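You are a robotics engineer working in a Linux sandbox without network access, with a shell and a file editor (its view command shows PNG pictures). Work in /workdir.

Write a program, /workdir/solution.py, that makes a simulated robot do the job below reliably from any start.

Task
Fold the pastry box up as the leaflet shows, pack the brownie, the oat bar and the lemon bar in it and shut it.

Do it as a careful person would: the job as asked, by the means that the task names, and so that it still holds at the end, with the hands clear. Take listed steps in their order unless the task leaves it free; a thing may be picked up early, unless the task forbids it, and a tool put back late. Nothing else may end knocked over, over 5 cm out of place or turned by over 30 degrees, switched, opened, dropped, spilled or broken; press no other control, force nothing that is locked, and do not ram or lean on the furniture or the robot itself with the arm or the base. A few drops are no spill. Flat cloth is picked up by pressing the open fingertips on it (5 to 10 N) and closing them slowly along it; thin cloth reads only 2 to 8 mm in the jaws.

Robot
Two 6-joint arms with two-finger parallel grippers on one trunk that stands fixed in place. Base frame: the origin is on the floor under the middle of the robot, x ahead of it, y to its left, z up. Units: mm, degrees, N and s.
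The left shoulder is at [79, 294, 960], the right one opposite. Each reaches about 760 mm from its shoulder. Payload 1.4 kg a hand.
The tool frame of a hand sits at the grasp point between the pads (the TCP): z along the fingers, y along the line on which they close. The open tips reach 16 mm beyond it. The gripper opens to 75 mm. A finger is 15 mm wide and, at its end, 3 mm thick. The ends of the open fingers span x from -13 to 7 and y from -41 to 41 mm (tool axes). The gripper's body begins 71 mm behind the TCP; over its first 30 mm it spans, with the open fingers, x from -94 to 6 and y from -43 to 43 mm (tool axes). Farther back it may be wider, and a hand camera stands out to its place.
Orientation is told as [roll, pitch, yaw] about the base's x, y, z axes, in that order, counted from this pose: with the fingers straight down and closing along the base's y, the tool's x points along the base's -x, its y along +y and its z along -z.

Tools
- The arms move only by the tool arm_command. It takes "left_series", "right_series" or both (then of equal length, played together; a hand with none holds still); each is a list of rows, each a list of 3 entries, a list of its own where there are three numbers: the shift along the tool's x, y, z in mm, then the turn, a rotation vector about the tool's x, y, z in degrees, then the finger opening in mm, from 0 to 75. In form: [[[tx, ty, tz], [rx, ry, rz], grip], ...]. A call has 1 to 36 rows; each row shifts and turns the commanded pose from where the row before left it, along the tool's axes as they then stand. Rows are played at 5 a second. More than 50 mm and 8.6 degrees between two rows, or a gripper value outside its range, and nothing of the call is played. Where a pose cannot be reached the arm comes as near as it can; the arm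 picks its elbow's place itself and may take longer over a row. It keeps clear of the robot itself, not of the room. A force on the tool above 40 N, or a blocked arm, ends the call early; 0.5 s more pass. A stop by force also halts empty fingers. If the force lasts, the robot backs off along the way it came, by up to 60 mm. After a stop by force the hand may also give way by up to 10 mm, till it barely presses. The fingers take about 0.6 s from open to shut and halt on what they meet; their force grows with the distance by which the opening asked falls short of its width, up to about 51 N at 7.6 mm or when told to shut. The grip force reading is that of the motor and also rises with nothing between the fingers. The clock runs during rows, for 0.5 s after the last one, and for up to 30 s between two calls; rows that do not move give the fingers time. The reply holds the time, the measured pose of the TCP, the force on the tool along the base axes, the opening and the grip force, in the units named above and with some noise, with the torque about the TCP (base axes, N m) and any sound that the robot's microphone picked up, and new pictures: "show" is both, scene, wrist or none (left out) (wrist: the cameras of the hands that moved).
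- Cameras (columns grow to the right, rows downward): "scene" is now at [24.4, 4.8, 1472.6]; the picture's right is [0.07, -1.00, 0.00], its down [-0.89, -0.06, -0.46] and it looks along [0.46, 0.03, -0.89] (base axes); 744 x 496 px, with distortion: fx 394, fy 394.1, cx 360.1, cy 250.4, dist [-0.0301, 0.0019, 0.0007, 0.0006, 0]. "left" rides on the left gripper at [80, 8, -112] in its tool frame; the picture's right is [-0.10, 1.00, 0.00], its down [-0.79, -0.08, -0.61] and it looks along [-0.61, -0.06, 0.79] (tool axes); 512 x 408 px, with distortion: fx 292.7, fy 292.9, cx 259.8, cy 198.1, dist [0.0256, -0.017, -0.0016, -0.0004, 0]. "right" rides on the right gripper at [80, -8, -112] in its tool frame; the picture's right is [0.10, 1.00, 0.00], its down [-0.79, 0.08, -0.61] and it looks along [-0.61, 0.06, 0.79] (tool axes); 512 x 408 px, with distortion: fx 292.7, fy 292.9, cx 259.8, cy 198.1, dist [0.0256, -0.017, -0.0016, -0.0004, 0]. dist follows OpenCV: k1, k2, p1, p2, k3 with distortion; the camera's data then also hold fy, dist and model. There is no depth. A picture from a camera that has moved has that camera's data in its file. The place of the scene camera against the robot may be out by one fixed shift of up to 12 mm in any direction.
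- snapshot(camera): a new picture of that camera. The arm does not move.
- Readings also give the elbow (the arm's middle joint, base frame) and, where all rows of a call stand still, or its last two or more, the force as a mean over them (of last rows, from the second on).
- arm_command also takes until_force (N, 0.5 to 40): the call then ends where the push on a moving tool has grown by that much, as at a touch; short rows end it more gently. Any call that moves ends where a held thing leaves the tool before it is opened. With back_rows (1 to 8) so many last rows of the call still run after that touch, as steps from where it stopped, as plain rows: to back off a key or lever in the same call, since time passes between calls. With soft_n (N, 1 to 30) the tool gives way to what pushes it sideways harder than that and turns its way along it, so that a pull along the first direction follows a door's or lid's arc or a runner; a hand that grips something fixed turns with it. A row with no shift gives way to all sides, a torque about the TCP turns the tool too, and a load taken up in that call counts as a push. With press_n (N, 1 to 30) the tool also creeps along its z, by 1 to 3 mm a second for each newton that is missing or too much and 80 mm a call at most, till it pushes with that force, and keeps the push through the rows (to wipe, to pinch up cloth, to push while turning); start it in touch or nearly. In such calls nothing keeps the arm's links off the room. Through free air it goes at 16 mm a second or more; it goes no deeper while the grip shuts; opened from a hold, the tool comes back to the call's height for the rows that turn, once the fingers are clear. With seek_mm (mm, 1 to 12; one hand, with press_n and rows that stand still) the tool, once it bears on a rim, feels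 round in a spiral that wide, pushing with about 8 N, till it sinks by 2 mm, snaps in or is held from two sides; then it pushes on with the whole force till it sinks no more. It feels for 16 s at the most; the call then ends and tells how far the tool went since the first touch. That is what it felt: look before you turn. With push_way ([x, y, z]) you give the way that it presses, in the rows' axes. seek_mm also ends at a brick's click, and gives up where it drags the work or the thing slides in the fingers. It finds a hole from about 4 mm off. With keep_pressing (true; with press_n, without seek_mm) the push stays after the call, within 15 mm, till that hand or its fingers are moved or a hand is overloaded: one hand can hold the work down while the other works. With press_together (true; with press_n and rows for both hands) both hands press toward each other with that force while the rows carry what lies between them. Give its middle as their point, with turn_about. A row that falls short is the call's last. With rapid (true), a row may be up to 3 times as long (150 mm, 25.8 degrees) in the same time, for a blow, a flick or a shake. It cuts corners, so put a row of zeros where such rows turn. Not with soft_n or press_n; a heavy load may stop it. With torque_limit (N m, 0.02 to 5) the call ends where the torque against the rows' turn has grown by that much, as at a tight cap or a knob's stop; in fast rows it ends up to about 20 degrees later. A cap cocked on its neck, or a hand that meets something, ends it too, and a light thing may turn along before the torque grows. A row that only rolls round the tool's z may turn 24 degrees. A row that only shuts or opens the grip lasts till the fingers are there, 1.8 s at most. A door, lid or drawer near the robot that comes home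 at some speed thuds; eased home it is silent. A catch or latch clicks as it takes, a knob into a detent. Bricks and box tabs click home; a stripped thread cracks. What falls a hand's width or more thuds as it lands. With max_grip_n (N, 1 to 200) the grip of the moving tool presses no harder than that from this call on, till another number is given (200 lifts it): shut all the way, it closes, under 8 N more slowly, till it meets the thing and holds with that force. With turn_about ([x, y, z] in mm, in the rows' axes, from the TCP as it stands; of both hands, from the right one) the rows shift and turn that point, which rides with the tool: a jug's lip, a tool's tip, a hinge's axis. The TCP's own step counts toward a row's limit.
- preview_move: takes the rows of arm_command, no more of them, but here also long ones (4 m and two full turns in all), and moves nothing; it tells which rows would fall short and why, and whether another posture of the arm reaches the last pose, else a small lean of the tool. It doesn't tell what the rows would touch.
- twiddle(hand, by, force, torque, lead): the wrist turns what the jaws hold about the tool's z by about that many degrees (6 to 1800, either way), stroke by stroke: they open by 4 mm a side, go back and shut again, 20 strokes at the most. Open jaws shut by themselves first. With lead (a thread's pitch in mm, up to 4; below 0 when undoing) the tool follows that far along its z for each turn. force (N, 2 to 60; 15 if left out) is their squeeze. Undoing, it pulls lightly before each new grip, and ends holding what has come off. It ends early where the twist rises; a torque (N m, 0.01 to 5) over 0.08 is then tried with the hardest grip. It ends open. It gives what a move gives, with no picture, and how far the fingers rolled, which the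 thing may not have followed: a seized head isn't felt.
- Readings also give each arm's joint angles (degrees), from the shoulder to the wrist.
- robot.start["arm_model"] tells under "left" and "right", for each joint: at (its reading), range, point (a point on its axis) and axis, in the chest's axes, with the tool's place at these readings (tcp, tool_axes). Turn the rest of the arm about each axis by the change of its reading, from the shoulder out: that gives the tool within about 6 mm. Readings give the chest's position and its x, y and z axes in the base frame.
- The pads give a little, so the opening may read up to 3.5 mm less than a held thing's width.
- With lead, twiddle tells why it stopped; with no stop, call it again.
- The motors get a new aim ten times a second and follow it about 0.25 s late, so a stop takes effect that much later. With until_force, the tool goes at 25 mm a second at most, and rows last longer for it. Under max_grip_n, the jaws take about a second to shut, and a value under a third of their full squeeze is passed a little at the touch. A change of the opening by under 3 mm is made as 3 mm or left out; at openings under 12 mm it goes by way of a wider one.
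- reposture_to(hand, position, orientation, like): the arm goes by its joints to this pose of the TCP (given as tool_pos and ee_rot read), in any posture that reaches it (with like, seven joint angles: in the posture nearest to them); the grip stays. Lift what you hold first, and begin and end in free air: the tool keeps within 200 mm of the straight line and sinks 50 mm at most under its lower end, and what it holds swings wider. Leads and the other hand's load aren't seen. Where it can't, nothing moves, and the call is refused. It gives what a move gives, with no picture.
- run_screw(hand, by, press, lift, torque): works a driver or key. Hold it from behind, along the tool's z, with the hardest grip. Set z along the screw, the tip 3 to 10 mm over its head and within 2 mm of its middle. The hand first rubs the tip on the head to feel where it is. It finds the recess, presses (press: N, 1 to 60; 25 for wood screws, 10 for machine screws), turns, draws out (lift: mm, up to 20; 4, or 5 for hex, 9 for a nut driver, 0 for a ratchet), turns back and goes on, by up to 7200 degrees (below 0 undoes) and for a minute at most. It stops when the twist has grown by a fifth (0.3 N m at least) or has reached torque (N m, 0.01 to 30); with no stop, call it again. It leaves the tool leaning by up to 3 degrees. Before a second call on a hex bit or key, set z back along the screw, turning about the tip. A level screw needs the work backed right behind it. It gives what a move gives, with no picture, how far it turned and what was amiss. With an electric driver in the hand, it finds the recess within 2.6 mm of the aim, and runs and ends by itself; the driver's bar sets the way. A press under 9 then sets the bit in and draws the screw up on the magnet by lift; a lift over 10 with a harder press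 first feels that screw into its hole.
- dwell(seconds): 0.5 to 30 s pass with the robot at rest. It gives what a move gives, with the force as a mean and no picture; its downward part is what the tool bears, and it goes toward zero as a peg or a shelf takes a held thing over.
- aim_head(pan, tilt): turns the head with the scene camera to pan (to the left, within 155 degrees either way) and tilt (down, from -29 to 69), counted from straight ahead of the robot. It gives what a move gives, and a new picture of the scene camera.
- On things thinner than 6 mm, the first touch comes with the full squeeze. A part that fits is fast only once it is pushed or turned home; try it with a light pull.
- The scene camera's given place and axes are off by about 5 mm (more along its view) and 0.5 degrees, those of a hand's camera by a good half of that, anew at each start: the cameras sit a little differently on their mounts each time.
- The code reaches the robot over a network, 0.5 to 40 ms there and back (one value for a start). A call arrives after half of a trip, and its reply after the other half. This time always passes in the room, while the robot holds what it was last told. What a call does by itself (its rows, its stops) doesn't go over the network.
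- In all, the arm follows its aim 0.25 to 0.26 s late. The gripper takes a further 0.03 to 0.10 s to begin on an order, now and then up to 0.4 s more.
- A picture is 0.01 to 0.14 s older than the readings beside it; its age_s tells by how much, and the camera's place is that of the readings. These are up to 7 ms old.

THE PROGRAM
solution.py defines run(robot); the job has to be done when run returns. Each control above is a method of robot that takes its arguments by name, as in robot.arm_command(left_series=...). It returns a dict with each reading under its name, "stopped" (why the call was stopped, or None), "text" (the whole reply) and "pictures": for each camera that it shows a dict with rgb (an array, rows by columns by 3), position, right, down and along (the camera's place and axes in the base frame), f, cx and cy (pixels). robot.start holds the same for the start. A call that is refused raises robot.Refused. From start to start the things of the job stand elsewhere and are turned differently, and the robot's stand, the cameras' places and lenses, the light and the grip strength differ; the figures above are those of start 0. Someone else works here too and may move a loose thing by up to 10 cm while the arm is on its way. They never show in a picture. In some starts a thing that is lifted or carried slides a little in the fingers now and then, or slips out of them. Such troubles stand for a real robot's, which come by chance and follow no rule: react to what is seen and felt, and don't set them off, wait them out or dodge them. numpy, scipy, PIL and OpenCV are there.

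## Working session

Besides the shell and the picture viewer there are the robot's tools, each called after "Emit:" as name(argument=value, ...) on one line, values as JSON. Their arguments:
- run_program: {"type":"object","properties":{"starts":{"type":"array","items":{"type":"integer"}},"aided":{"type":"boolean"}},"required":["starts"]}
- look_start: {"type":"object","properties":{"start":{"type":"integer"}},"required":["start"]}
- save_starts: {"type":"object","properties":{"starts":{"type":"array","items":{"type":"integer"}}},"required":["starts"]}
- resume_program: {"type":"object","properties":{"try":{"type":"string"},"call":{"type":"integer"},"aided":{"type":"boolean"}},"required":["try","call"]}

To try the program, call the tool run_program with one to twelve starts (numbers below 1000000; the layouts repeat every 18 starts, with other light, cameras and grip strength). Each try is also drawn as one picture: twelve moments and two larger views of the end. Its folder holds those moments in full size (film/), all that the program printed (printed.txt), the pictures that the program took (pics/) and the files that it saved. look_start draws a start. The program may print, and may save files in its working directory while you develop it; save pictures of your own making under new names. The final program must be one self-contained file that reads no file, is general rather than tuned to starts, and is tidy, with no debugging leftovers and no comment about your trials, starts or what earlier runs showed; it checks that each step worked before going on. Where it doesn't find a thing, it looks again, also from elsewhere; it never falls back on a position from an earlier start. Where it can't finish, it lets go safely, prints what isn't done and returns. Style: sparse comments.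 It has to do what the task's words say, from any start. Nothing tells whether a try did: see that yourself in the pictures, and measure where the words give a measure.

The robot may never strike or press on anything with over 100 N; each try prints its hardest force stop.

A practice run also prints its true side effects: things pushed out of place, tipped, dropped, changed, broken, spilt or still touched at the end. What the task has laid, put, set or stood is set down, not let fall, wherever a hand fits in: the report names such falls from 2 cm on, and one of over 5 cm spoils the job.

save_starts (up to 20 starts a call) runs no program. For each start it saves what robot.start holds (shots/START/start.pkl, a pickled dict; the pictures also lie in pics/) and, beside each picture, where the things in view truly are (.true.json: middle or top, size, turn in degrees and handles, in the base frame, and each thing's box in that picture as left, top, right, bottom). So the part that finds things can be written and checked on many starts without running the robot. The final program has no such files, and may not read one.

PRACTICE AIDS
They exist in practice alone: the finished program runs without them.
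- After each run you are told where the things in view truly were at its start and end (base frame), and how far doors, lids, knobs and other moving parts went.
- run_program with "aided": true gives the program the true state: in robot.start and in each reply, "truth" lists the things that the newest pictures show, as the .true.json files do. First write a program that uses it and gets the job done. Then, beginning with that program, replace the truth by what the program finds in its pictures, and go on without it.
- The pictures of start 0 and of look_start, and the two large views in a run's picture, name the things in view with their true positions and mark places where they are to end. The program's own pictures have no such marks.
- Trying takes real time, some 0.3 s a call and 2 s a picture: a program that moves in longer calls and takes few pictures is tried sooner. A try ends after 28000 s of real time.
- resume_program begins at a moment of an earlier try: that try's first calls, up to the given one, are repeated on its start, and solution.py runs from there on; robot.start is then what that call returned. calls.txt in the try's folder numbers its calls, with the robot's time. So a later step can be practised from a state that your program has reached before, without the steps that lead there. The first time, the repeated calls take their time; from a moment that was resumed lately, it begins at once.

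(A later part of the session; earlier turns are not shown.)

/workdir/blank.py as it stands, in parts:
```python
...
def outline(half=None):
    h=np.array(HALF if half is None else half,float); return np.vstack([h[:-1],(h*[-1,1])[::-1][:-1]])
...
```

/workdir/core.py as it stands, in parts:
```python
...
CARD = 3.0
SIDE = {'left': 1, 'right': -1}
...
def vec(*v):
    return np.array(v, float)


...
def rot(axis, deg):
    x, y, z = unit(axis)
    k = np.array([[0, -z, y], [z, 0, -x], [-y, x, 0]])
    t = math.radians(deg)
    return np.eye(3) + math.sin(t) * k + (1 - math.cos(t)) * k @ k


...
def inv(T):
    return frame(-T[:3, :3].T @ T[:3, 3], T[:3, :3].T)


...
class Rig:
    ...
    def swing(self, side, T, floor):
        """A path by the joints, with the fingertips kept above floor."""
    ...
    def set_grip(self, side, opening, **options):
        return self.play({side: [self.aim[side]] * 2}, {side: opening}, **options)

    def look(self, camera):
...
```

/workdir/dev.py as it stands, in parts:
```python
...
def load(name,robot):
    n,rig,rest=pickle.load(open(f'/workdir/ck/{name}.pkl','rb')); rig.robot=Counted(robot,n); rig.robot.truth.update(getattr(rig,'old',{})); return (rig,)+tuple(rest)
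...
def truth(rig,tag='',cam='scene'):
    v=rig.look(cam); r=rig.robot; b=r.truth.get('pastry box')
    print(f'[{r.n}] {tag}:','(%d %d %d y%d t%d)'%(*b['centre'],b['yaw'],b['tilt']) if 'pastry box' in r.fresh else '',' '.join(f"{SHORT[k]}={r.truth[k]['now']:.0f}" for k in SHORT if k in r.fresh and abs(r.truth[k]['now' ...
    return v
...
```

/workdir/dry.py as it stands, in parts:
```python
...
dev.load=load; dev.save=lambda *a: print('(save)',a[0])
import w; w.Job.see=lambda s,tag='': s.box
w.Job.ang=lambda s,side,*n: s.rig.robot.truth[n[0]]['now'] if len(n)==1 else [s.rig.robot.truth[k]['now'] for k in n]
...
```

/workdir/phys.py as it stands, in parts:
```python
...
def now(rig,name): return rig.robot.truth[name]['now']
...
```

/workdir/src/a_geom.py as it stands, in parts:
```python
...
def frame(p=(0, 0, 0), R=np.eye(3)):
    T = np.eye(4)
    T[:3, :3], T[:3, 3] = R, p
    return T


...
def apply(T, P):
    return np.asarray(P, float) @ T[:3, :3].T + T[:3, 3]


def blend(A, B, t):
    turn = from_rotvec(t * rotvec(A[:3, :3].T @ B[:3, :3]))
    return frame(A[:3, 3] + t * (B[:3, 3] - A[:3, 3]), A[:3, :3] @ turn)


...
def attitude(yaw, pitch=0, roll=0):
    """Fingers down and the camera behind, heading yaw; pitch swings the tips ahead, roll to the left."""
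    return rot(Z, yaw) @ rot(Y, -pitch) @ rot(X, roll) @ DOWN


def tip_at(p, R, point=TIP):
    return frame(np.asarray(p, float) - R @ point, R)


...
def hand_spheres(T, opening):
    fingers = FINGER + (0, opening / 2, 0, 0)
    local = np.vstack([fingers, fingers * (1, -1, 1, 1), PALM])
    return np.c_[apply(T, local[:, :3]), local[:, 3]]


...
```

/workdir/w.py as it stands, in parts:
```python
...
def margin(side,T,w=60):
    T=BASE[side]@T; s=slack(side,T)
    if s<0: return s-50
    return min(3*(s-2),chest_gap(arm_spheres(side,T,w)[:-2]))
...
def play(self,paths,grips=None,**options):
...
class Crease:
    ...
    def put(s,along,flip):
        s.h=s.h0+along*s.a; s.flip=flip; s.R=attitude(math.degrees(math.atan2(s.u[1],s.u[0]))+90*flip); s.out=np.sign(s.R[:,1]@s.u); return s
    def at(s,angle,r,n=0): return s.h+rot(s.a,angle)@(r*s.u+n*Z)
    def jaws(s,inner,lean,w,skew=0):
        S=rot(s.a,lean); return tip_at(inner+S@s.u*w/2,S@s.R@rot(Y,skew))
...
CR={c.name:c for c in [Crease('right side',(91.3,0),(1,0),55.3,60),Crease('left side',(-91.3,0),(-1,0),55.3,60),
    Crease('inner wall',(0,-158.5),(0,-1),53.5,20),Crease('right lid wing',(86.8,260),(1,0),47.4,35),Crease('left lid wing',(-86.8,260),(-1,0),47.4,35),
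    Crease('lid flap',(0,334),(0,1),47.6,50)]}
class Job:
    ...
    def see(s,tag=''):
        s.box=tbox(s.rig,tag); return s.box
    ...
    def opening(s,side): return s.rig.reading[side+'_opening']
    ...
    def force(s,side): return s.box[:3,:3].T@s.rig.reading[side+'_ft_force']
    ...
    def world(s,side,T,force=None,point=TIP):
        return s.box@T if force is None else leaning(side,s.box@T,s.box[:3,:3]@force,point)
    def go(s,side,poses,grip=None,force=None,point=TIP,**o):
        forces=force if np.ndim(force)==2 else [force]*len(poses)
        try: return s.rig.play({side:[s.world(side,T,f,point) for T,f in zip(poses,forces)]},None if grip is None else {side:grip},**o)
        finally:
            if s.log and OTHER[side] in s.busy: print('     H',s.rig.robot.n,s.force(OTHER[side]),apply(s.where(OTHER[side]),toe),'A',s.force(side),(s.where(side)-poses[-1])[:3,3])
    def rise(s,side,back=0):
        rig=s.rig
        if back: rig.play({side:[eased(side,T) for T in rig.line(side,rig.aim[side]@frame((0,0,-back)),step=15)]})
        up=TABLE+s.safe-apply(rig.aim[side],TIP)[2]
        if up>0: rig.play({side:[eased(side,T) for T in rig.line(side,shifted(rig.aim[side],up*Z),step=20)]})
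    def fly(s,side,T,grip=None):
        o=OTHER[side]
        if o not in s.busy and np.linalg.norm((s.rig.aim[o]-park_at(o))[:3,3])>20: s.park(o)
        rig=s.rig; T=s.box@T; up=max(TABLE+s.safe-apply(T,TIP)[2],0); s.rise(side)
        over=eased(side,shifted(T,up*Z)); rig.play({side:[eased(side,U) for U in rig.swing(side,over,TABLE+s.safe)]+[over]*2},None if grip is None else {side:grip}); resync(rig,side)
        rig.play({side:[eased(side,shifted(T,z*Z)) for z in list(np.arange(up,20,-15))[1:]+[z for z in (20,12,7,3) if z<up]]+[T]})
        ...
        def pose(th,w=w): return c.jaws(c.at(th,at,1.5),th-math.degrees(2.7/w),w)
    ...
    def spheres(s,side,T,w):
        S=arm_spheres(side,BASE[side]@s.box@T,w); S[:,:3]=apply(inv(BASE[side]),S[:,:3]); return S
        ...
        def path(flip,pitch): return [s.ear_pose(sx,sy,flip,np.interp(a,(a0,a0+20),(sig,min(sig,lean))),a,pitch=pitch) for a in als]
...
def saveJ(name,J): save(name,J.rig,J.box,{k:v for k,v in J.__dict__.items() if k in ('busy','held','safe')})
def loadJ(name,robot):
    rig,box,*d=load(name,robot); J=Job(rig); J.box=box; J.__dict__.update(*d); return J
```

View /workdir/runs/063_start15/film.png

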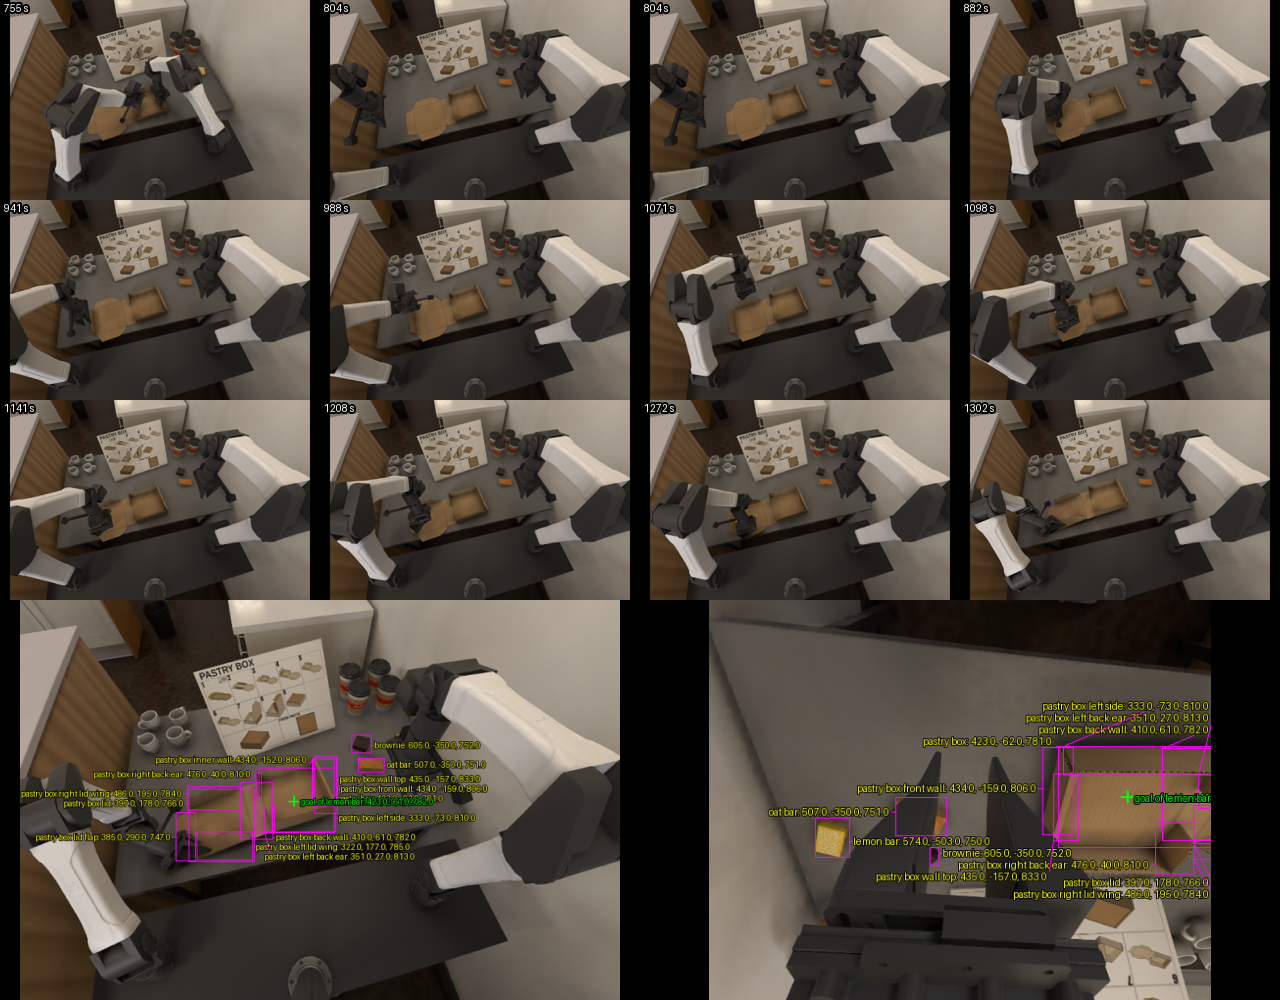

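```bash
cd /workdir
cat build.py; cat > src/b2_model.py <<'EOF'
# ---------------------------------------------------------------- the folded box

def mirrored(half):
    return half + [(-x, y) for x, y in half[::-1]]


def about(p, axis, deg):
    R = rot(axis, deg)
    return frame(p - R @ p, R)


class Panel:
    """A panel of the blank; hinge is a point of its crease and out leads from there over the panel."""

    def __init__(self, parent, hinge, out, outline):
        self.parent, self.hinge, self.out = parent, vec(*hinge, CARD / 2), vec(*out, 0)
        self.axis = np.cross(self.out, Z)
        self.outline = np.array([(x, y, CARD / 2) for x, y in outline], float)
        self.low, self.high = self.outline.min(0), self.outline.max(0)
        self.reach = ((self.outline - self.hinge) @ self.out).max()


def all_panels():
    panels = {
        'base': Panel(None, (0, 0), (0, 1), mirrored([(91.3, -96.7), (91.3, 96.7)])),
        'front': Panel('base', (0, -96.7), (0, -1), mirrored([(92.8, -96.7), (92.8, -152)])),
        'top': Panel('front', (0, -152), (0, -1), mirrored([(88.5, -152), (88.5, -158.5)])),
        'inner': Panel('top', (0, -158.5), (0, -1), mirrored([(88.5, -158.5), (85.7, -212)])),
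        'back': Panel('base', (0, 96.7), (0, 1), mirrored([(91.5, 96.7), (91.5, 151.9)])),
        'lid': Panel('back', (0, 151.9), (0, 1), mirrored([(86.8, 151.9), (86.8, 334)])),
        'flap': Panel('lid', (0, 334), (0, 1), mirrored([(82.8, 334), (71.2, 381.6)]))}
    for name, s in (('near', -1), ('far', 1)):
        def flip(points):
            return [(s * x, y) for x, y in points]

        side = name + ' side'
        panels[side] = Panel('base', (s * 91.3, 0), (s, 0), flip([(91.3, -93.5), (146.6, -93.5), (146.6, 93.5), (91.3, 93.5)]))
        for ear, t, end in (('front', -1, 153.4), ('back', 1, 151.7)):
            corners = [(94.5, 93.5), (144.6, 93.5), (144.6, 132), (135.3, end), (94.5, end)]
            panels[f'{name} {ear} ear'] = Panel(side, (s * 120, t * 93.5), (0, t), flip([(x, t * y) for x, y in corners]))
        corners = [(86.8, 155), (98.6, 160.3), (110.8, 170.2), (123, 187.4), (134.2, 209.5), (134.2, 310), (86.8, 328.4)]
        panels[name + ' wing'] = Panel('lid', (s * 86.8, 260), (s, 0), flip(corners))
    return panels


PANELS = all_panels()


def folded(angles, name):
    """Takes a panel's points from the flat blank to their places in the box frame."""
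    p = PANELS[name]
    if p.parent is None:
        return np.eye(4)
    return folded(angles, p.parent) @ about(p.hinge, p.axis, angles.get(name, 0))


def panel_gap(spheres, angles, names):
    """How far spheres in the box frame keep from these panels."""
    least = 999.0
    for name in names:
        P = apply(inv(folded(angles, name)), spheres[:, :3])
        d = np.linalg.norm(P - np.clip(P, PANELS[name].low, PANELS[name].high), axis=1)
        least = min(least, (d - spheres[:, 3]).min() - CARD / 2)
    return least
EOF
python3 build.py; cat > solution.py <<'EOF'
import sys; sys.path.insert(0,'/workdir')
from w import *
def run(robot):
    J=loadJ('l_left',robot); J.safe=100; J.busy=set(); c=CR['left lid wing']
    A={'flap':66,'far wing':82,'near side':90,'far side':90,'near back ear':83,'far back ear':83}
    out=[]
    for side in SIDE:
      for flip in (1,-1):
        for along in (-45,-30,-15,0,15,30,45):
            c.put(along,flip)
            for g in (0,-12,12,-24,24,-36,36):
                P=[c.jaws(c.at(0,0),0,3)]+[c.jaws(c.at(90+l,15),l,3,g) for l in (0,30,62)]
                m=min(margin(side,J.box@T,3) for T in P)
                if m>0: out.append((round(min(panel_gap(hand_spheres(T,3),A,A) for T in P)),round(m),side,flip,along,g))
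    for o in sorted(out)[::-1][:8]: print(o)
EOF
python3 dry.py
```

```text
import glob,sys
src='\n\n'.join(open(f).read() for f in sorted(glob.glob('/workdir/src/*.py')))
open('/workdir/core.py','w').write(src)
(-3, 1, 'left', 1, -30, -36)
(-5, 3, 'left', 1, -45, -36)
(-15, 18, 'left', -1, 30, 36)
(-15, 14, 'left', -1, 45, 36)
(-15, 4, 'left', -1, 45, 24)
(-17, 8, 'left', -1, 0, 36)
(-17, 7, 'left', -1, 15, 24)
(-19, 6, 'left', -1, 30, 24)
```

```bash
cd /workdir
cat >> w.py <<'EOF'
def tilted(t): return about(vec(0,-98.2,0),X,t)
def wall_grip(flip=1,along=0,z=25,g=0): return CR['inner wall'].put(0,flip).jaws(vec(along,-88.7,z),0,9.5,g)
def flap_grip(th,flip,along=0,g=0,rho=15):
    c=CR['lid flap'].put(along,flip); return c.jaws(c.at(th,rho,1.5),th-90,3,g)
def go2(J,paths,grips=None,forces={},**o):
    n=max(len(p) for p in paths.values())
    return J.rig.play({k:[J.world(k,T,forces[k][i] if k in forces else None) for i,T in enumerate(p)] for k,p in paths.items()},grips,**o)
EOF
cat > solution.py <<'EOF'
import sys; sys.path.insert(0,'/workdir')
from w import *
def run(robot):
    J=loadJ('latched',robot); J.safe=100; J.busy=set(); R,L='right','left'
    def rep(t):
        truth(J.rig,t); print('    ',[(k,J.opening(k),J.force(k),(J.rig.pose(k)-J.rig.aim[k])[:3,3]) for k in SIDE])
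    W=wall_grip(); J.fly(R,W,30); J.go(R,[W]*4,0,max_grip_n=200); J.busy.add(R)
    J.go(R,[tilted(t)@W for t in np.arange(0,45.1,1.5)]); rep('tilt')
    keys=np.array([(45,0),(0,60),(0,152)],float); path=np.vstack([np.linspace(keys[0],keys[1],25),np.linspace(keys[1],keys[2],20)[1:]])
    best=max((min(margin(L,J.box@tilted(t)@flap_grip(a,f,al,g),3) for t,a in path[::4].tolist()+[path[-1]])-abs(g)/3-abs(al)/5,f,al,g) for f in (1,-1) for al in (0,-30,30) for g in (0,-12,12,-24,24)); print(best)
    G=lambda a: flap_grip(a,*best[1:])
    T=tilted(45)@G(0); J.safe=250; J.rise(L); J.rig.play({L:J.rig.swing(L,J.box@T@frame((0,0,-60)),1000)},{L:70}); J.go(L,[T@frame((0,0,-d)) for d in (60,60,50,40,30,20,10,0,0)]); J.rig.look(L); rep('at')
    J.go(L,[T]*5,0,max_grip_n=200); rep('grip'); saveJ('flapgrip',J)
    for part in (path[:13],path[13:25],path[25:]):
        go2(J,{R:[tilted(t)@W for t,a in part],L:[tilted(t)@G(a) for t,a in part]},forces={L:[-Z*max(0,(a-50)/22) for t,a in part]}); rep(part[-1])
    J.rig.robot.dwell(seconds=8); rep('top')
    J.go(L,[G(a) for a in np.linspace(152,88,12)]); J.rig.set_grip(L,30); J.safe=100; J.rise(L); rep('set'); saveJ('flap',J)
EOF
python3 dry.py | grep -v '^\[\|^     '
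```

```text
(45.69916097405843, -1, 0, -12)
(save) flapgrip
(save) flap
```

Emit:
resume_program(try="062_start15", call=442, aided=true)

```text
start 15: the program ran to its end; ended at 850 s after 24 calls; force stops 0; side effects: bake box front is still touched; bake box inner is still touched; picture: runs/064_start15/film.png
truly, at the start (base frame, mm): pastry box middle [379.0, -87.0, 741.0], turned 9.0 degrees; brownie middle [605.0, -350.0, 752.0], turned 143.0 degrees; pastry box inside top [378.0, -85.0, 743.0], turned 9.0 degrees; oat bar middle [507.0, -350.0, 751.0], turned 73.0 degrees; lemon bar middle [574.0, -503.0, 750.0], turned -17.0 degrees; pastry box left back ear middle [242.0, 17.0, 741.0], turned to 0.0 degrees (shut 90.0, open 0.0); pastry box back wall middle [360.0, 36.0, 741.0], turned to -0.0 degrees (shut 90.0, open 0.0); pastry box left side middle [261.0, -104.0, 741.0], turned to -0.0 degrees (shut 90.0, open 0.0); pastry box left lid wing middle [234.0, 141.0, 741.0], turned to 0.0 degrees (shut 90.0, open 0.0); pastry box lid middle [342.0, 154.0, 741.0], turned to 0.0 degrees (shut 90.0, open 0.0); pastry box right back ear middle [478.0, 53.0, 741.0], turned to 0.0 degrees (shut 90.0, open 0.0); pastry box inner wall middle [406.0, -270.0, 741.0], turned to -0.0 degrees (shut 90.0, open 0.0); pastry box left front ear middle [279.0, -226.0, 741.0], turned to -0.0 degrees (shut 90.0, open 0.0); pastry box right side middle [496.0, -69.0, 741.0], turned to 0.0 degrees (shut 90.0, open 0.0); pastry box wall top middle [402.0, -240.0, 741.0], turned to -0.0 degrees (shut 90.0, open 0.0); pastry box front wall middle [397.0, -209.0, 741.0], turned to -0.0 degrees (shut 90.0, open 0.0)
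truly, at the end (base frame, mm): pastry box middle [398.0, -51.0, 742.0], turned 6.0 degrees; brownie middle [605.0, -350.0, 752.0], turned 143.0 degrees; pastry box inside top [398.0, -49.0, 743.0], turned 6.0 degrees; oat bar middle [507.0, -350.0, 751.0], turned 73.0 degrees; pastry box inner wall middle [408.0, -140.0, 769.0], turned to 90.9 degrees (shut 90.0, open 0.0); pastry box front wall middle [409.0, -147.0, 769.0], turned to 89.6 degrees (shut 90.0, open 0.0); pastry box wall top middle [409.0, -144.0, 797.0], turned to 89.6 degrees (shut 90.0, open 0.0); pastry box right front ear middle [471.0, -137.0, 769.0], turned to 89.6 degrees (shut 90.0, open 0.0); pastry box lid flap middle [362.0, 283.0, 765.0], turned to 88.9 degrees (shut 90.0, open 0.0); pastry box right side middle [490.0, -41.0, 769.0], turned to 89.3 degrees (shut 90.0, open 0.0); pastry box left side middle [307.0, -61.0, 769.0], turned to 89.2 degrees (shut 90.0, open 0.0); pastry box lid middle [372.0, 191.0, 742.0], turned to 0.0 degrees (shut 90.0, open 0.0); pastry box left lid wing middle [263.0, 183.0, 742.0], turned to 1.1 degrees (shut 90.0, open 0.0); pastry box right lid wing middle [479.0, 207.0, 742.0], turned to 1.0 degrees (shut 90.0, open 0.0); pastry box right back ear middle [450.0, 52.0, 770.0], turned to 83.2 degrees (shut 90.0, open 0.0); pastry box left back ear middle [325.0, 39.0, 770.0], turned to 82.7 degrees (shut 90.0, open 0.0)
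truly, parts that move: pastry box left back ear turns from 90 (shut) to 0 (open) degrees: 0 at the start, 0 to 82.8 on the way, 82.7 at the end; pastry box back wall turns from 90 (shut) to 0 (open) degrees: -0 at the start, -2.6 to -0 on the way, -0 at the end; pastry box left side turns from 90 (shut) to 0 (open) degrees: -0 at the start, -0 to 89.3 on the way, 89.2 at the end; pastry box left lid wing turns from 90 (shut) to 0 (open) degrees: 0 at the start, 0 to 1.1 on the way, 1.1 at the end; pastry box lid turns from 90 (shut) to 0 (open) degrees: 0 at the start, -1.3 to 3.3 on the way, 0 at the end; pastry box right back ear turns from 90 (shut) to 0 (open) degrees: 0 at the start, 0 to 83.2 on the way, 83.2 at the end; pastry box inner wall turns from 90 (shut) to 0 (open) degrees: -0 at the start, -0 to 90.9 on the way, 90.9 at the end; pastry box left front ear turns from 90 (shut) to 0 (open) degrees: -0 at the start, -0 to -0 on the way, -0 at the end
[447] tilt: (403 -81 808 y6 t44) Ls=89 Rs=89 LBe=83 RBe=83 FW=90 WT=90 IW=91 BW=-3 lid=-1 Lw=1 flap=1
     [('left', 0.0, array([ 0.3, -0.2, -0.5]), array([ 0.7, -1.3,  1.7])), ('right', 8.7, array([-3.4,  0.6,  1.6]), array([-0. , -2.1,  1.2]))]
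(45.69916097405843, -1, 0, -12)
[452] at: (403 -81 808 y6 t44) Ls=89 Rs=89 RFe=90 RBe=83 FW=90 WT=90 IW=91 lid=-1 Lw=1 Rw=1 flap=1
     [('left', 70.4, array([0.6, 0.5, 0.8]), array([ 1.2, -0.7,  0.2])), ('right', 8.7, array([-2. ,  0.3,  1.1]), array([ 0.2, -2.1,  1.2]))]
[454] grip: (403 -81 808 y6 t44) Ls=89 Rs=89 RFe=90 RBe=83 FW=90 WT=90 IW=91 lid=1 Lw=1 Rw=1
     [('left', 2.0, array([-0.2,  0.6,  0.8]), array([ 1.7, -0.5, -0.9])), ('right', 8.7, array([-1.2,  0.3,  0.9]), array([ 0.2, -2.1,  1.1]))]
CHECKPOINT flapgrip call 454
[456] [22.5 30. ]: (401 -62 777 y6 t22) Ls=89 Rs=89 RFe=90 RBe=83 FW=90 WT=90 IW=91 lid=3 Lw=1 Rw=1 flap=28
     [('left', 2.0, array([-0.7, -1. ,  1.8]), array([ 0.9, -2.1,  3.1])), ('right', 8.7, array([-3.6, -0.1,  0.7]), array([-0.1, -1.7,  0.9]))]
[458] [ 0. 60.]: (398 -56 742 y6 t0) Ls=89 Rs=89 RFe=90 RBe=83 FW=90 WT=90 IW=91 lid=1 Lw=1 Rw=1 flap=58
     [('left', 2.0, array([ 2.8,  0.4, -0.2]), array([-1. , -0.5,  5.3])), ('right', 8.7, array([-2.9, -1.5,  0.1]), array([-1.4, -2.8,  1.8]))]
[460] [  0. 152.]: (398 -52 742 y6 t0) Ls=89 Rs=89 RFe=90 FW=90 WT=90 IW=91 Lw=1 Rw=1 flap=153
     [('left', 2.0, array([-0.4, -0.1,  8. ]), array([-1.8,  5.5,  9.9])), ('right', 8.7, array([-2.2,  1.1,  0.2]), array([-0.3, -1.2,  1.6]))]
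[462] top: (398 -52 742 y6 t0) Ls=89 Rs=89 RFe=90 FW=90 WT=90 IW=91 Lw=1 Rw=1 flap=153
     [('left', 2.0, array([-0.4, -0.1,  8. ]), array([-1.8,  5.5,  9.9])), ('right', 8.7, array([-2.2,  1.1,  0.2]), array([-0.3, -1.2,  1.6]))]
[466] set: (398 -51 742 y6 t0) Ls=89 Rs=89 RFe=90 RBe=83 FW=90 WT=90 IW=91 Lw=1 Rw=1 flap=89
     [('left', 30.1, array([ 0.6,  0.3, -2. ]), array([-1.8,  1.7, -0.7])), ('right', 8.7, array([ 0.7, -0.4,  2.3]), array([-0.4,  0.3,  1.3]))]
CHECKPOINT flap call 466
```

```bash
cd /workdir
cat >> w.py <<'EOF'
def wing_grip(A,sx,al,r=32,depth=20,skew=0):
    name='far wing' if sx>0 else 'near wing'
    R=np.array([-sx*X,np.cross(-Y,-sx*X),-Y]).T@rot(Y,skew)
    return folded(dict(A,**{name:al}),name)@tip_at(vec(sx*(86.8+r),328.4-0.39*r-depth,1.5),R)
EOF
cat > t.py <<'EOF'
from w import *
import pickle
n,rig,rest=pickle.load(open('ck/flapgrip.pkl','rb')); J=Job(rig); box=rest[0]
for c,yaw in (((398,-52),6),((410,-20),20),((400,20),30),((380,60),40),((380,0),0)):
    B=frame((*c,740),rot(Z,yaw)); print(c,yaw)
    for sx in (-1,1):
        out=[]
        for back,lid in ((50,0),(60,0),(70,0),(80,10)):
            for skew in (-20,0,20):
                for a0 in (0,15,30):
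                    m=min(margin('left',B@wing_grip(dict(back=back,lid=lid),sx,a,skew=skew),3) for a in np.linspace(a0,145,6))
                    out.append((round(min(m,30)-a0/3-abs(skew)/4),round(m),back,lid,skew,a0))
        print('  ',sx,sorted(out)[::-1][:4])
    print('   raise',[(lid,round(max(margin('left',B@folded(dict(back=90,lid=lid),'lid')@flap_grip(0,f,0,g),3) for f in (1,-1) for g in (-12,0,12)))) for lid in (0,-15,-30)])
EOF
python3 t.py
```

```text
(398, -52) 6
   -1 [(20, 68, 70, 0, 0, 30), (20, 42, 60, 0, 0, 30), (20, 40, 60, 0, 20, 15), (20, 33, 50, 0, 20, 15)]
   1 [(9, 9, 70, 0, 0, 0), (6, 11, 70, 0, 0, 15), (-1, 9, 70, 0, 0, 30), (-50, -50, 60, 0, 0, 0)]
   raise [(0, 7), (-15, 70), (-30, 114)]
(410, -20) 20
   -1 [(30, 39, 70, 0, 0, 0), (27, 27, 60, 0, 0, 0), (25, 86, 70, 0, 0, 15), (25, 72, 60, 0, 0, 15)]
   1 [(30, 53, 70, 0, 0, 0), (30, 33, 60, 0, 0, 0), (25, 53, 70, 0, 0, 15), (25, 33, 60, 0, 0, 15)]
   raise [(0, 11), (-15, 77), (-30, 125)]
(400, 20) 30
   -1 [(30, 73, 70, 0, 0, 0), (30, 52, 60, 0, 0, 0), (30, 32, 80, 10, 0, 0), (26, 26, 50, 0, 0, 0)]
   1 [(30, 76, 70, 0, 0, 0), (30, 55, 60, 0, 0, 0), (26, 26, 50, 0, 0, 0), (25, 76, 70, 0, 0, 15)]
   raise [(0, 26), (-15, 75), (-30, 118)]
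(380, 60) 40
   -1 [(30, 66, 70, 0, 0, 0), (30, 50, 60, 0, 0, 0), (30, 39, 80, 10, 0, 0), (29, 29, 50, 0, 0, 0)]
   1 [(30, 94, 70, 0, 0, 0), (30, 80, 60, 0, 0, 0), (30, 42, 50, 0, 0, 0), (25, 94, 70, 0, 0, 15)]
   raise [(0, 21), (-15, 65), (-30, 95)]
(380, 0) 0
   -1 [(20, 35, 80, 10, 0, 30), (13, 18, 80, 10, 0, 15), (10, 25, 60, 0, 20, 30), (9, 24, 80, 10, -20, 30)]
   1 [(-57, -57, 70, 0, 0, 0), (-62, -57, 70, 0, 0, 15), (-64, -59, 80, 10, -20, 0), (-67, -57, 70, 0, 0, 30)]
   raise [(0, 27), (-15, 66), (-30, 89)]
```

```bash
cd /workdir && cat > solution.py <<'EOF'
import sys; sys.path.insert(0,'/workdir')
from w import *
def run(robot):
    J=loadJ('flapgrip',robot); R,L='right','left'
    def rep(t):
        truth(J.rig,t); print('    ',[(k[0],J.opening(k),J.force(k),(J.rig.pose(k)-J.rig.aim[k])[:3,3]) for k in SIDE])
    W=wall_grip(); G=lambda b,l,a: folded(dict(back=b,lid=l),'lid')@flap_grip(a,-1,0,-12)
    path=np.vstack([np.linspace((45,0,0),(0,55,-3),22),np.linspace((0,55,-3),(0,91,-8),14)[1:]])
    go2(J,{R:[tilted(t)@W for t,b,l in path],L:[tilted(t)@G(b,l,0) for t,b,l in path]}); J.rig.robot.dwell(seconds=5); rep('up')
    J.go(L,[G(b,l,0) for b,l in np.linspace((91,-8),(53,0),12)]); J.rig.set_grip(L,50)
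    def away(T): J.go(L,[T@frame((0,0,-d)) for d in (15,30,45,60)])
    away(G(53,0,0)); rep('rest')
    J.rig.play({L:J.rig.swing(L,tip_at((270,330,1020),attitude(0)),1000)})
    B=frame((410,-20,740),rot(Z,20)); J.rig.play({R:[blend(J.box,B,k/20)@W for k in range(21)]}); J.see('moved'); print(inv(J.box)@B); J.box=B; saveJ('raised',J)
    for sx,name in ((-1,'left lid wing'),(1,'right lid wing')):
        A=dict(back=now(J.rig,'back wall'),lid=now(J.rig,'lid')); T=wing_grip(A,sx,0,depth=20)
        J.rig.play({L:J.rig.swing(L,J.box@T@frame((0,0,-70)),1020)},{L:50}); J.go(L,[T@frame((0,0,-d)) for d in (70,70,55,40,30,20,10,0,0)]); J.go(L,[T]*5,0); rep('grip')
        P=lambda a: wing_grip(dict(back=np.interp(a,(0,30),(A['back'],62)),lid=A['lid']),sx,a,depth=20)
        for a0,a1 in ((0,60),(60,110),(110,146)):
            J.go(L,[P(a) for a in np.arange(a0,a1+1,4)]); rep(a1)
        J.rig.robot.dwell(seconds=8); J.go(L,[P(a) for a in np.arange(146,79,-6)]); T=wing_grip(A,sx,80); J.go(L,[T]*3); J.rig.set_grip(L,30); away(T); J.go(L,[T@frame((0,0,-95))]*2); rep('set')
    saveJ('airwings',J)
EOF
sed -i 's/import w; w.Job.see/import w; w.truth=lambda *a: None; w.Job.see/' dry.py; python3 dry.py | grep -v '^\[\|^     '
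```

```text
 [ 0.2  1.   0.  31.6]
 [ 0.   0.   1.   0. ]
 [ 0.   0.   0.   1. ]]
(save) raised
(save) airwings
```

Emit:
resume_program(try="064_start15", call=454, aided=true)

```text
start 15: the program crashed; ended at 857 s after 15 calls; force stops 1, the hardest at 56 N; side effects: bake box front is still touched; bake box inner is still touched; picture: runs/065_start15/film.png
truly, at the start (base frame, mm): pastry box middle [379.0, -87.0, 741.0], turned 9.0 degrees; brownie middle [605.0, -350.0, 752.0], turned 143.0 degrees; pastry box inside top [378.0, -85.0, 743.0], turned 9.0 degrees; oat bar middle [507.0, -350.0, 751.0], turned 73.0 degrees; lemon bar middle [574.0, -503.0, 750.0], turned -17.0 degrees; pastry box left back ear middle [242.0, 17.0, 741.0], turned to 0.0 degrees (shut 90.0, open 0.0); pastry box back wall middle [360.0, 36.0, 741.0], turned to -0.0 degrees (shut 90.0, open 0.0); pastry box left side middle [261.0, -104.0, 741.0], turned to -0.0 degrees (shut 90.0, open 0.0); pastry box left lid wing middle [234.0, 141.0, 741.0], turned to 0.0 degrees (shut 90.0, open 0.0); pastry box lid middle [342.0, 154.0, 741.0], turned to 0.0 degrees (shut 90.0, open 0.0); pastry box right back ear middle [478.0, 53.0, 741.0], turned to 0.0 degrees (shut 90.0, open 0.0); pastry box inner wall middle [406.0, -270.0, 741.0], turned to -0.0 degrees (shut 90.0, open 0.0); pastry box left front ear middle [279.0, -226.0, 741.0], turned to -0.0 degrees (shut 90.0, open 0.0); pastry box right side middle [496.0, -69.0, 741.0], turned to 0.0 degrees (shut 90.0, open 0.0); pastry box wall top middle [402.0, -240.0, 741.0], turned to -0.0 degrees (shut 90.0, open 0.0); pastry box front wall middle [397.0, -209.0, 741.0], turned to -0.0 degrees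 (shut 90.0, open 0.0)
truly, at the end (base frame, mm): pastry box middle [406.0, -22.0, 742.0], turned 19.0 degrees; pastry box inside top [405.0, -21.0, 743.0], turned 19.0 degrees; lemon bar middle [574.0, -503.0, 750.0], turned -17.0 degrees; pastry box inner wall middle [435.0, -107.0, 769.0], turned to 90.7 degrees (shut 90.0, open 0.0); pastry box front wall middle [438.0, -113.0, 769.0], turned to 89.9 degrees (shut 90.0, open 0.0); pastry box wall top middle [436.0, -110.0, 797.0], turned to 89.9 degrees (shut 90.0, open 0.0); pastry box right side middle [492.0, 8.0, 769.0], turned to 89.2 degrees (shut 90.0, open 0.0); pastry box left side middle [319.0, -53.0, 769.0], turned to 89.2 degrees (shut 90.0, open 0.0); pastry box lid flap middle [296.0, 290.0, 856.0], turned to -0.1 degrees (shut 90.0, open 0.0); pastry box right back ear middle [433.0, 90.0, 769.0], turned to 83.1 degrees (shut 90.0, open 0.0); pastry box left back ear middle [314.0, 48.0, 769.0], turned to 83.8 degrees (shut 90.0, open 0.0); pastry box back wall middle [365.0, 93.0, 751.0], turned to 19.1 degrees (shut 90.0, open 0.0); pastry box lid middle [329.0, 194.0, 802.0], turned to 8.8 degrees (shut 90.0, open 0.0); pastry box right lid wing middle [431.0, 233.0, 804.0], turned to 1.0 degrees (shut 90.0, open 0.0); pastry box left lid wing middle [226.0, 161.0, 804.0], turned to 1.1 degrees (shut 90.0, open 0.0); box leaflet middle [770.0, -58.0, 873.0], turned -79.0 degrees
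truly, parts that move: pastry box left back ear turns from 90 (shut) to 0 (open) degrees: 0 at the start, 0 to 87.4 on the way, 83.8 at the end; pastry box back wall turns from 90 (shut) to 0 (open) degrees: -0 at the start, -2.6 to 19.1 on the way, 19.1 at the end; pastry box left side turns from 90 (shut) to 0 (open) degrees: -0 at the start, -0 to 89.3 on the way, 89.2 at the end; pastry box left lid wing turns from 90 (shut) to 0 (open) degrees: 0 at the start, 0 to 1.1 on the way, 1.1 at the end; pastry box lid turns from 90 (shut) to 0 (open) degrees: 0 at the start, -1.3 to 29.7 on the way, 8.8 at the end; pastry box right back ear turns from 90 (shut) to 0 (open) degrees: 0 at the start, 0 to 87.4 on the way, 83.1 at the end; pastry box inner wall turns from 90 (shut) to 0 (open) degrees: -0 at the start, -0 to 90.7 on the way, 90.7 at the end; pastry box left front ear turns from 90 (shut) to 0 (open) degrees: -0 at the start, -0 to -0 on the way, -0 at the end
[457] up: (399 -53 743 y6 t1) Ls=89 Rs=89 LBe=87 RBe=87 FW=90 WT=90 IW=90 lid=29 Lw=1 Rw=1 flap=-5
     [('l', 2.0, array([-4. ,  3.5,  0.1]), array([ 0.1,  4.6, -1.7])), ('r', 8.7, array([ 0.3, -0.3,  2. ]), array([-1.5, -0.6,  1.2]))]
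[461] rest: (399 -53 741 y6 t0) Ls=89 Rs=89 LBe=84 RBe=83 FW=90 WT=90 IW=91 BW=18 lid=9 Lw=1
     [('l', 50.2, array([-1.4, -1.5, -1. ]), array([ 1.3,  0.3, -0.8])), ('r', 8.7, array([ 0.1, -0.8,  2.8]), array([-1.3, -0.8,  1.2]))]
[464] moved: (406 -23 742 y19 t0) Ls=89 Rs=89 LBe=84 RBe=83 FW=90 WT=90 IW=91 BW=19 lid=9 Lw=1
[[ 1.  -0.   0.   1.5]
 [ 0.   1.   0.   2.5]
 [ 0.   0.   1.   0. ]
 [ 0.   0.   0.   1. ]]
CHECKPOINT raised call 464
[468] grip: (406 -23 741 y19 t0) Ls=89 Rs=89 LBe=84 RBe=83 FW=90 WT=90 IW=91 BW=19 lid=9 Lw=1
     [('l', 0.0, array([ 0.4, -1. , -0.5]), array([ 73.5, 119.5, 134.6])), ('r', 8.7, array([-2.8, -1. ,  1.2]), array([-1. , -2.2,  1.3]))]
  [469] stopped stopped in row 7 (left hand): the force on the tool passed its limit at 56 N (the readings are from after the stop); the commanded pose is now the measured one
  [469] the left forearm leant on something, up to 6 N 
  [469] stops so far 1, the hardest at 56 N
Traceback (most recent call last):
  File "solution.py", line 20, in run
    J.go(L,[P(a) for a in np.arange(a0,a1+1,4)]); rep(a1)
    ~~~~^^^^^^^^^^^^^^^^^^^^^^^^^^^^^^^^^^^^^^^^
  File "/workdir/w.py", line 102, in go
    try: return s.rig.play({side:[s.world(side,T,f,point) for T,f in zip(poses,forces)]},None if grip is None else {side:grip},**o)
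                ~~~~~~~~~~^^^^^^^^^^^^^^^^^^^^^^^^^^^^^^^^^^^^^^^^^^^^^^^^^^^^^^^^^^^^^^^^^^^^^^^^^^^^^^^^^^^^^^^^^^^^^^^^^^^^^^^^^
  File "/workdir/w.py", line 61, in play
    raise Failed(why)
core.Failed: stopped in row 7 (left hand): the force on the tool passed its limit at 56 N (the readings are from after the stop); the commanded pose is now the measured one
```

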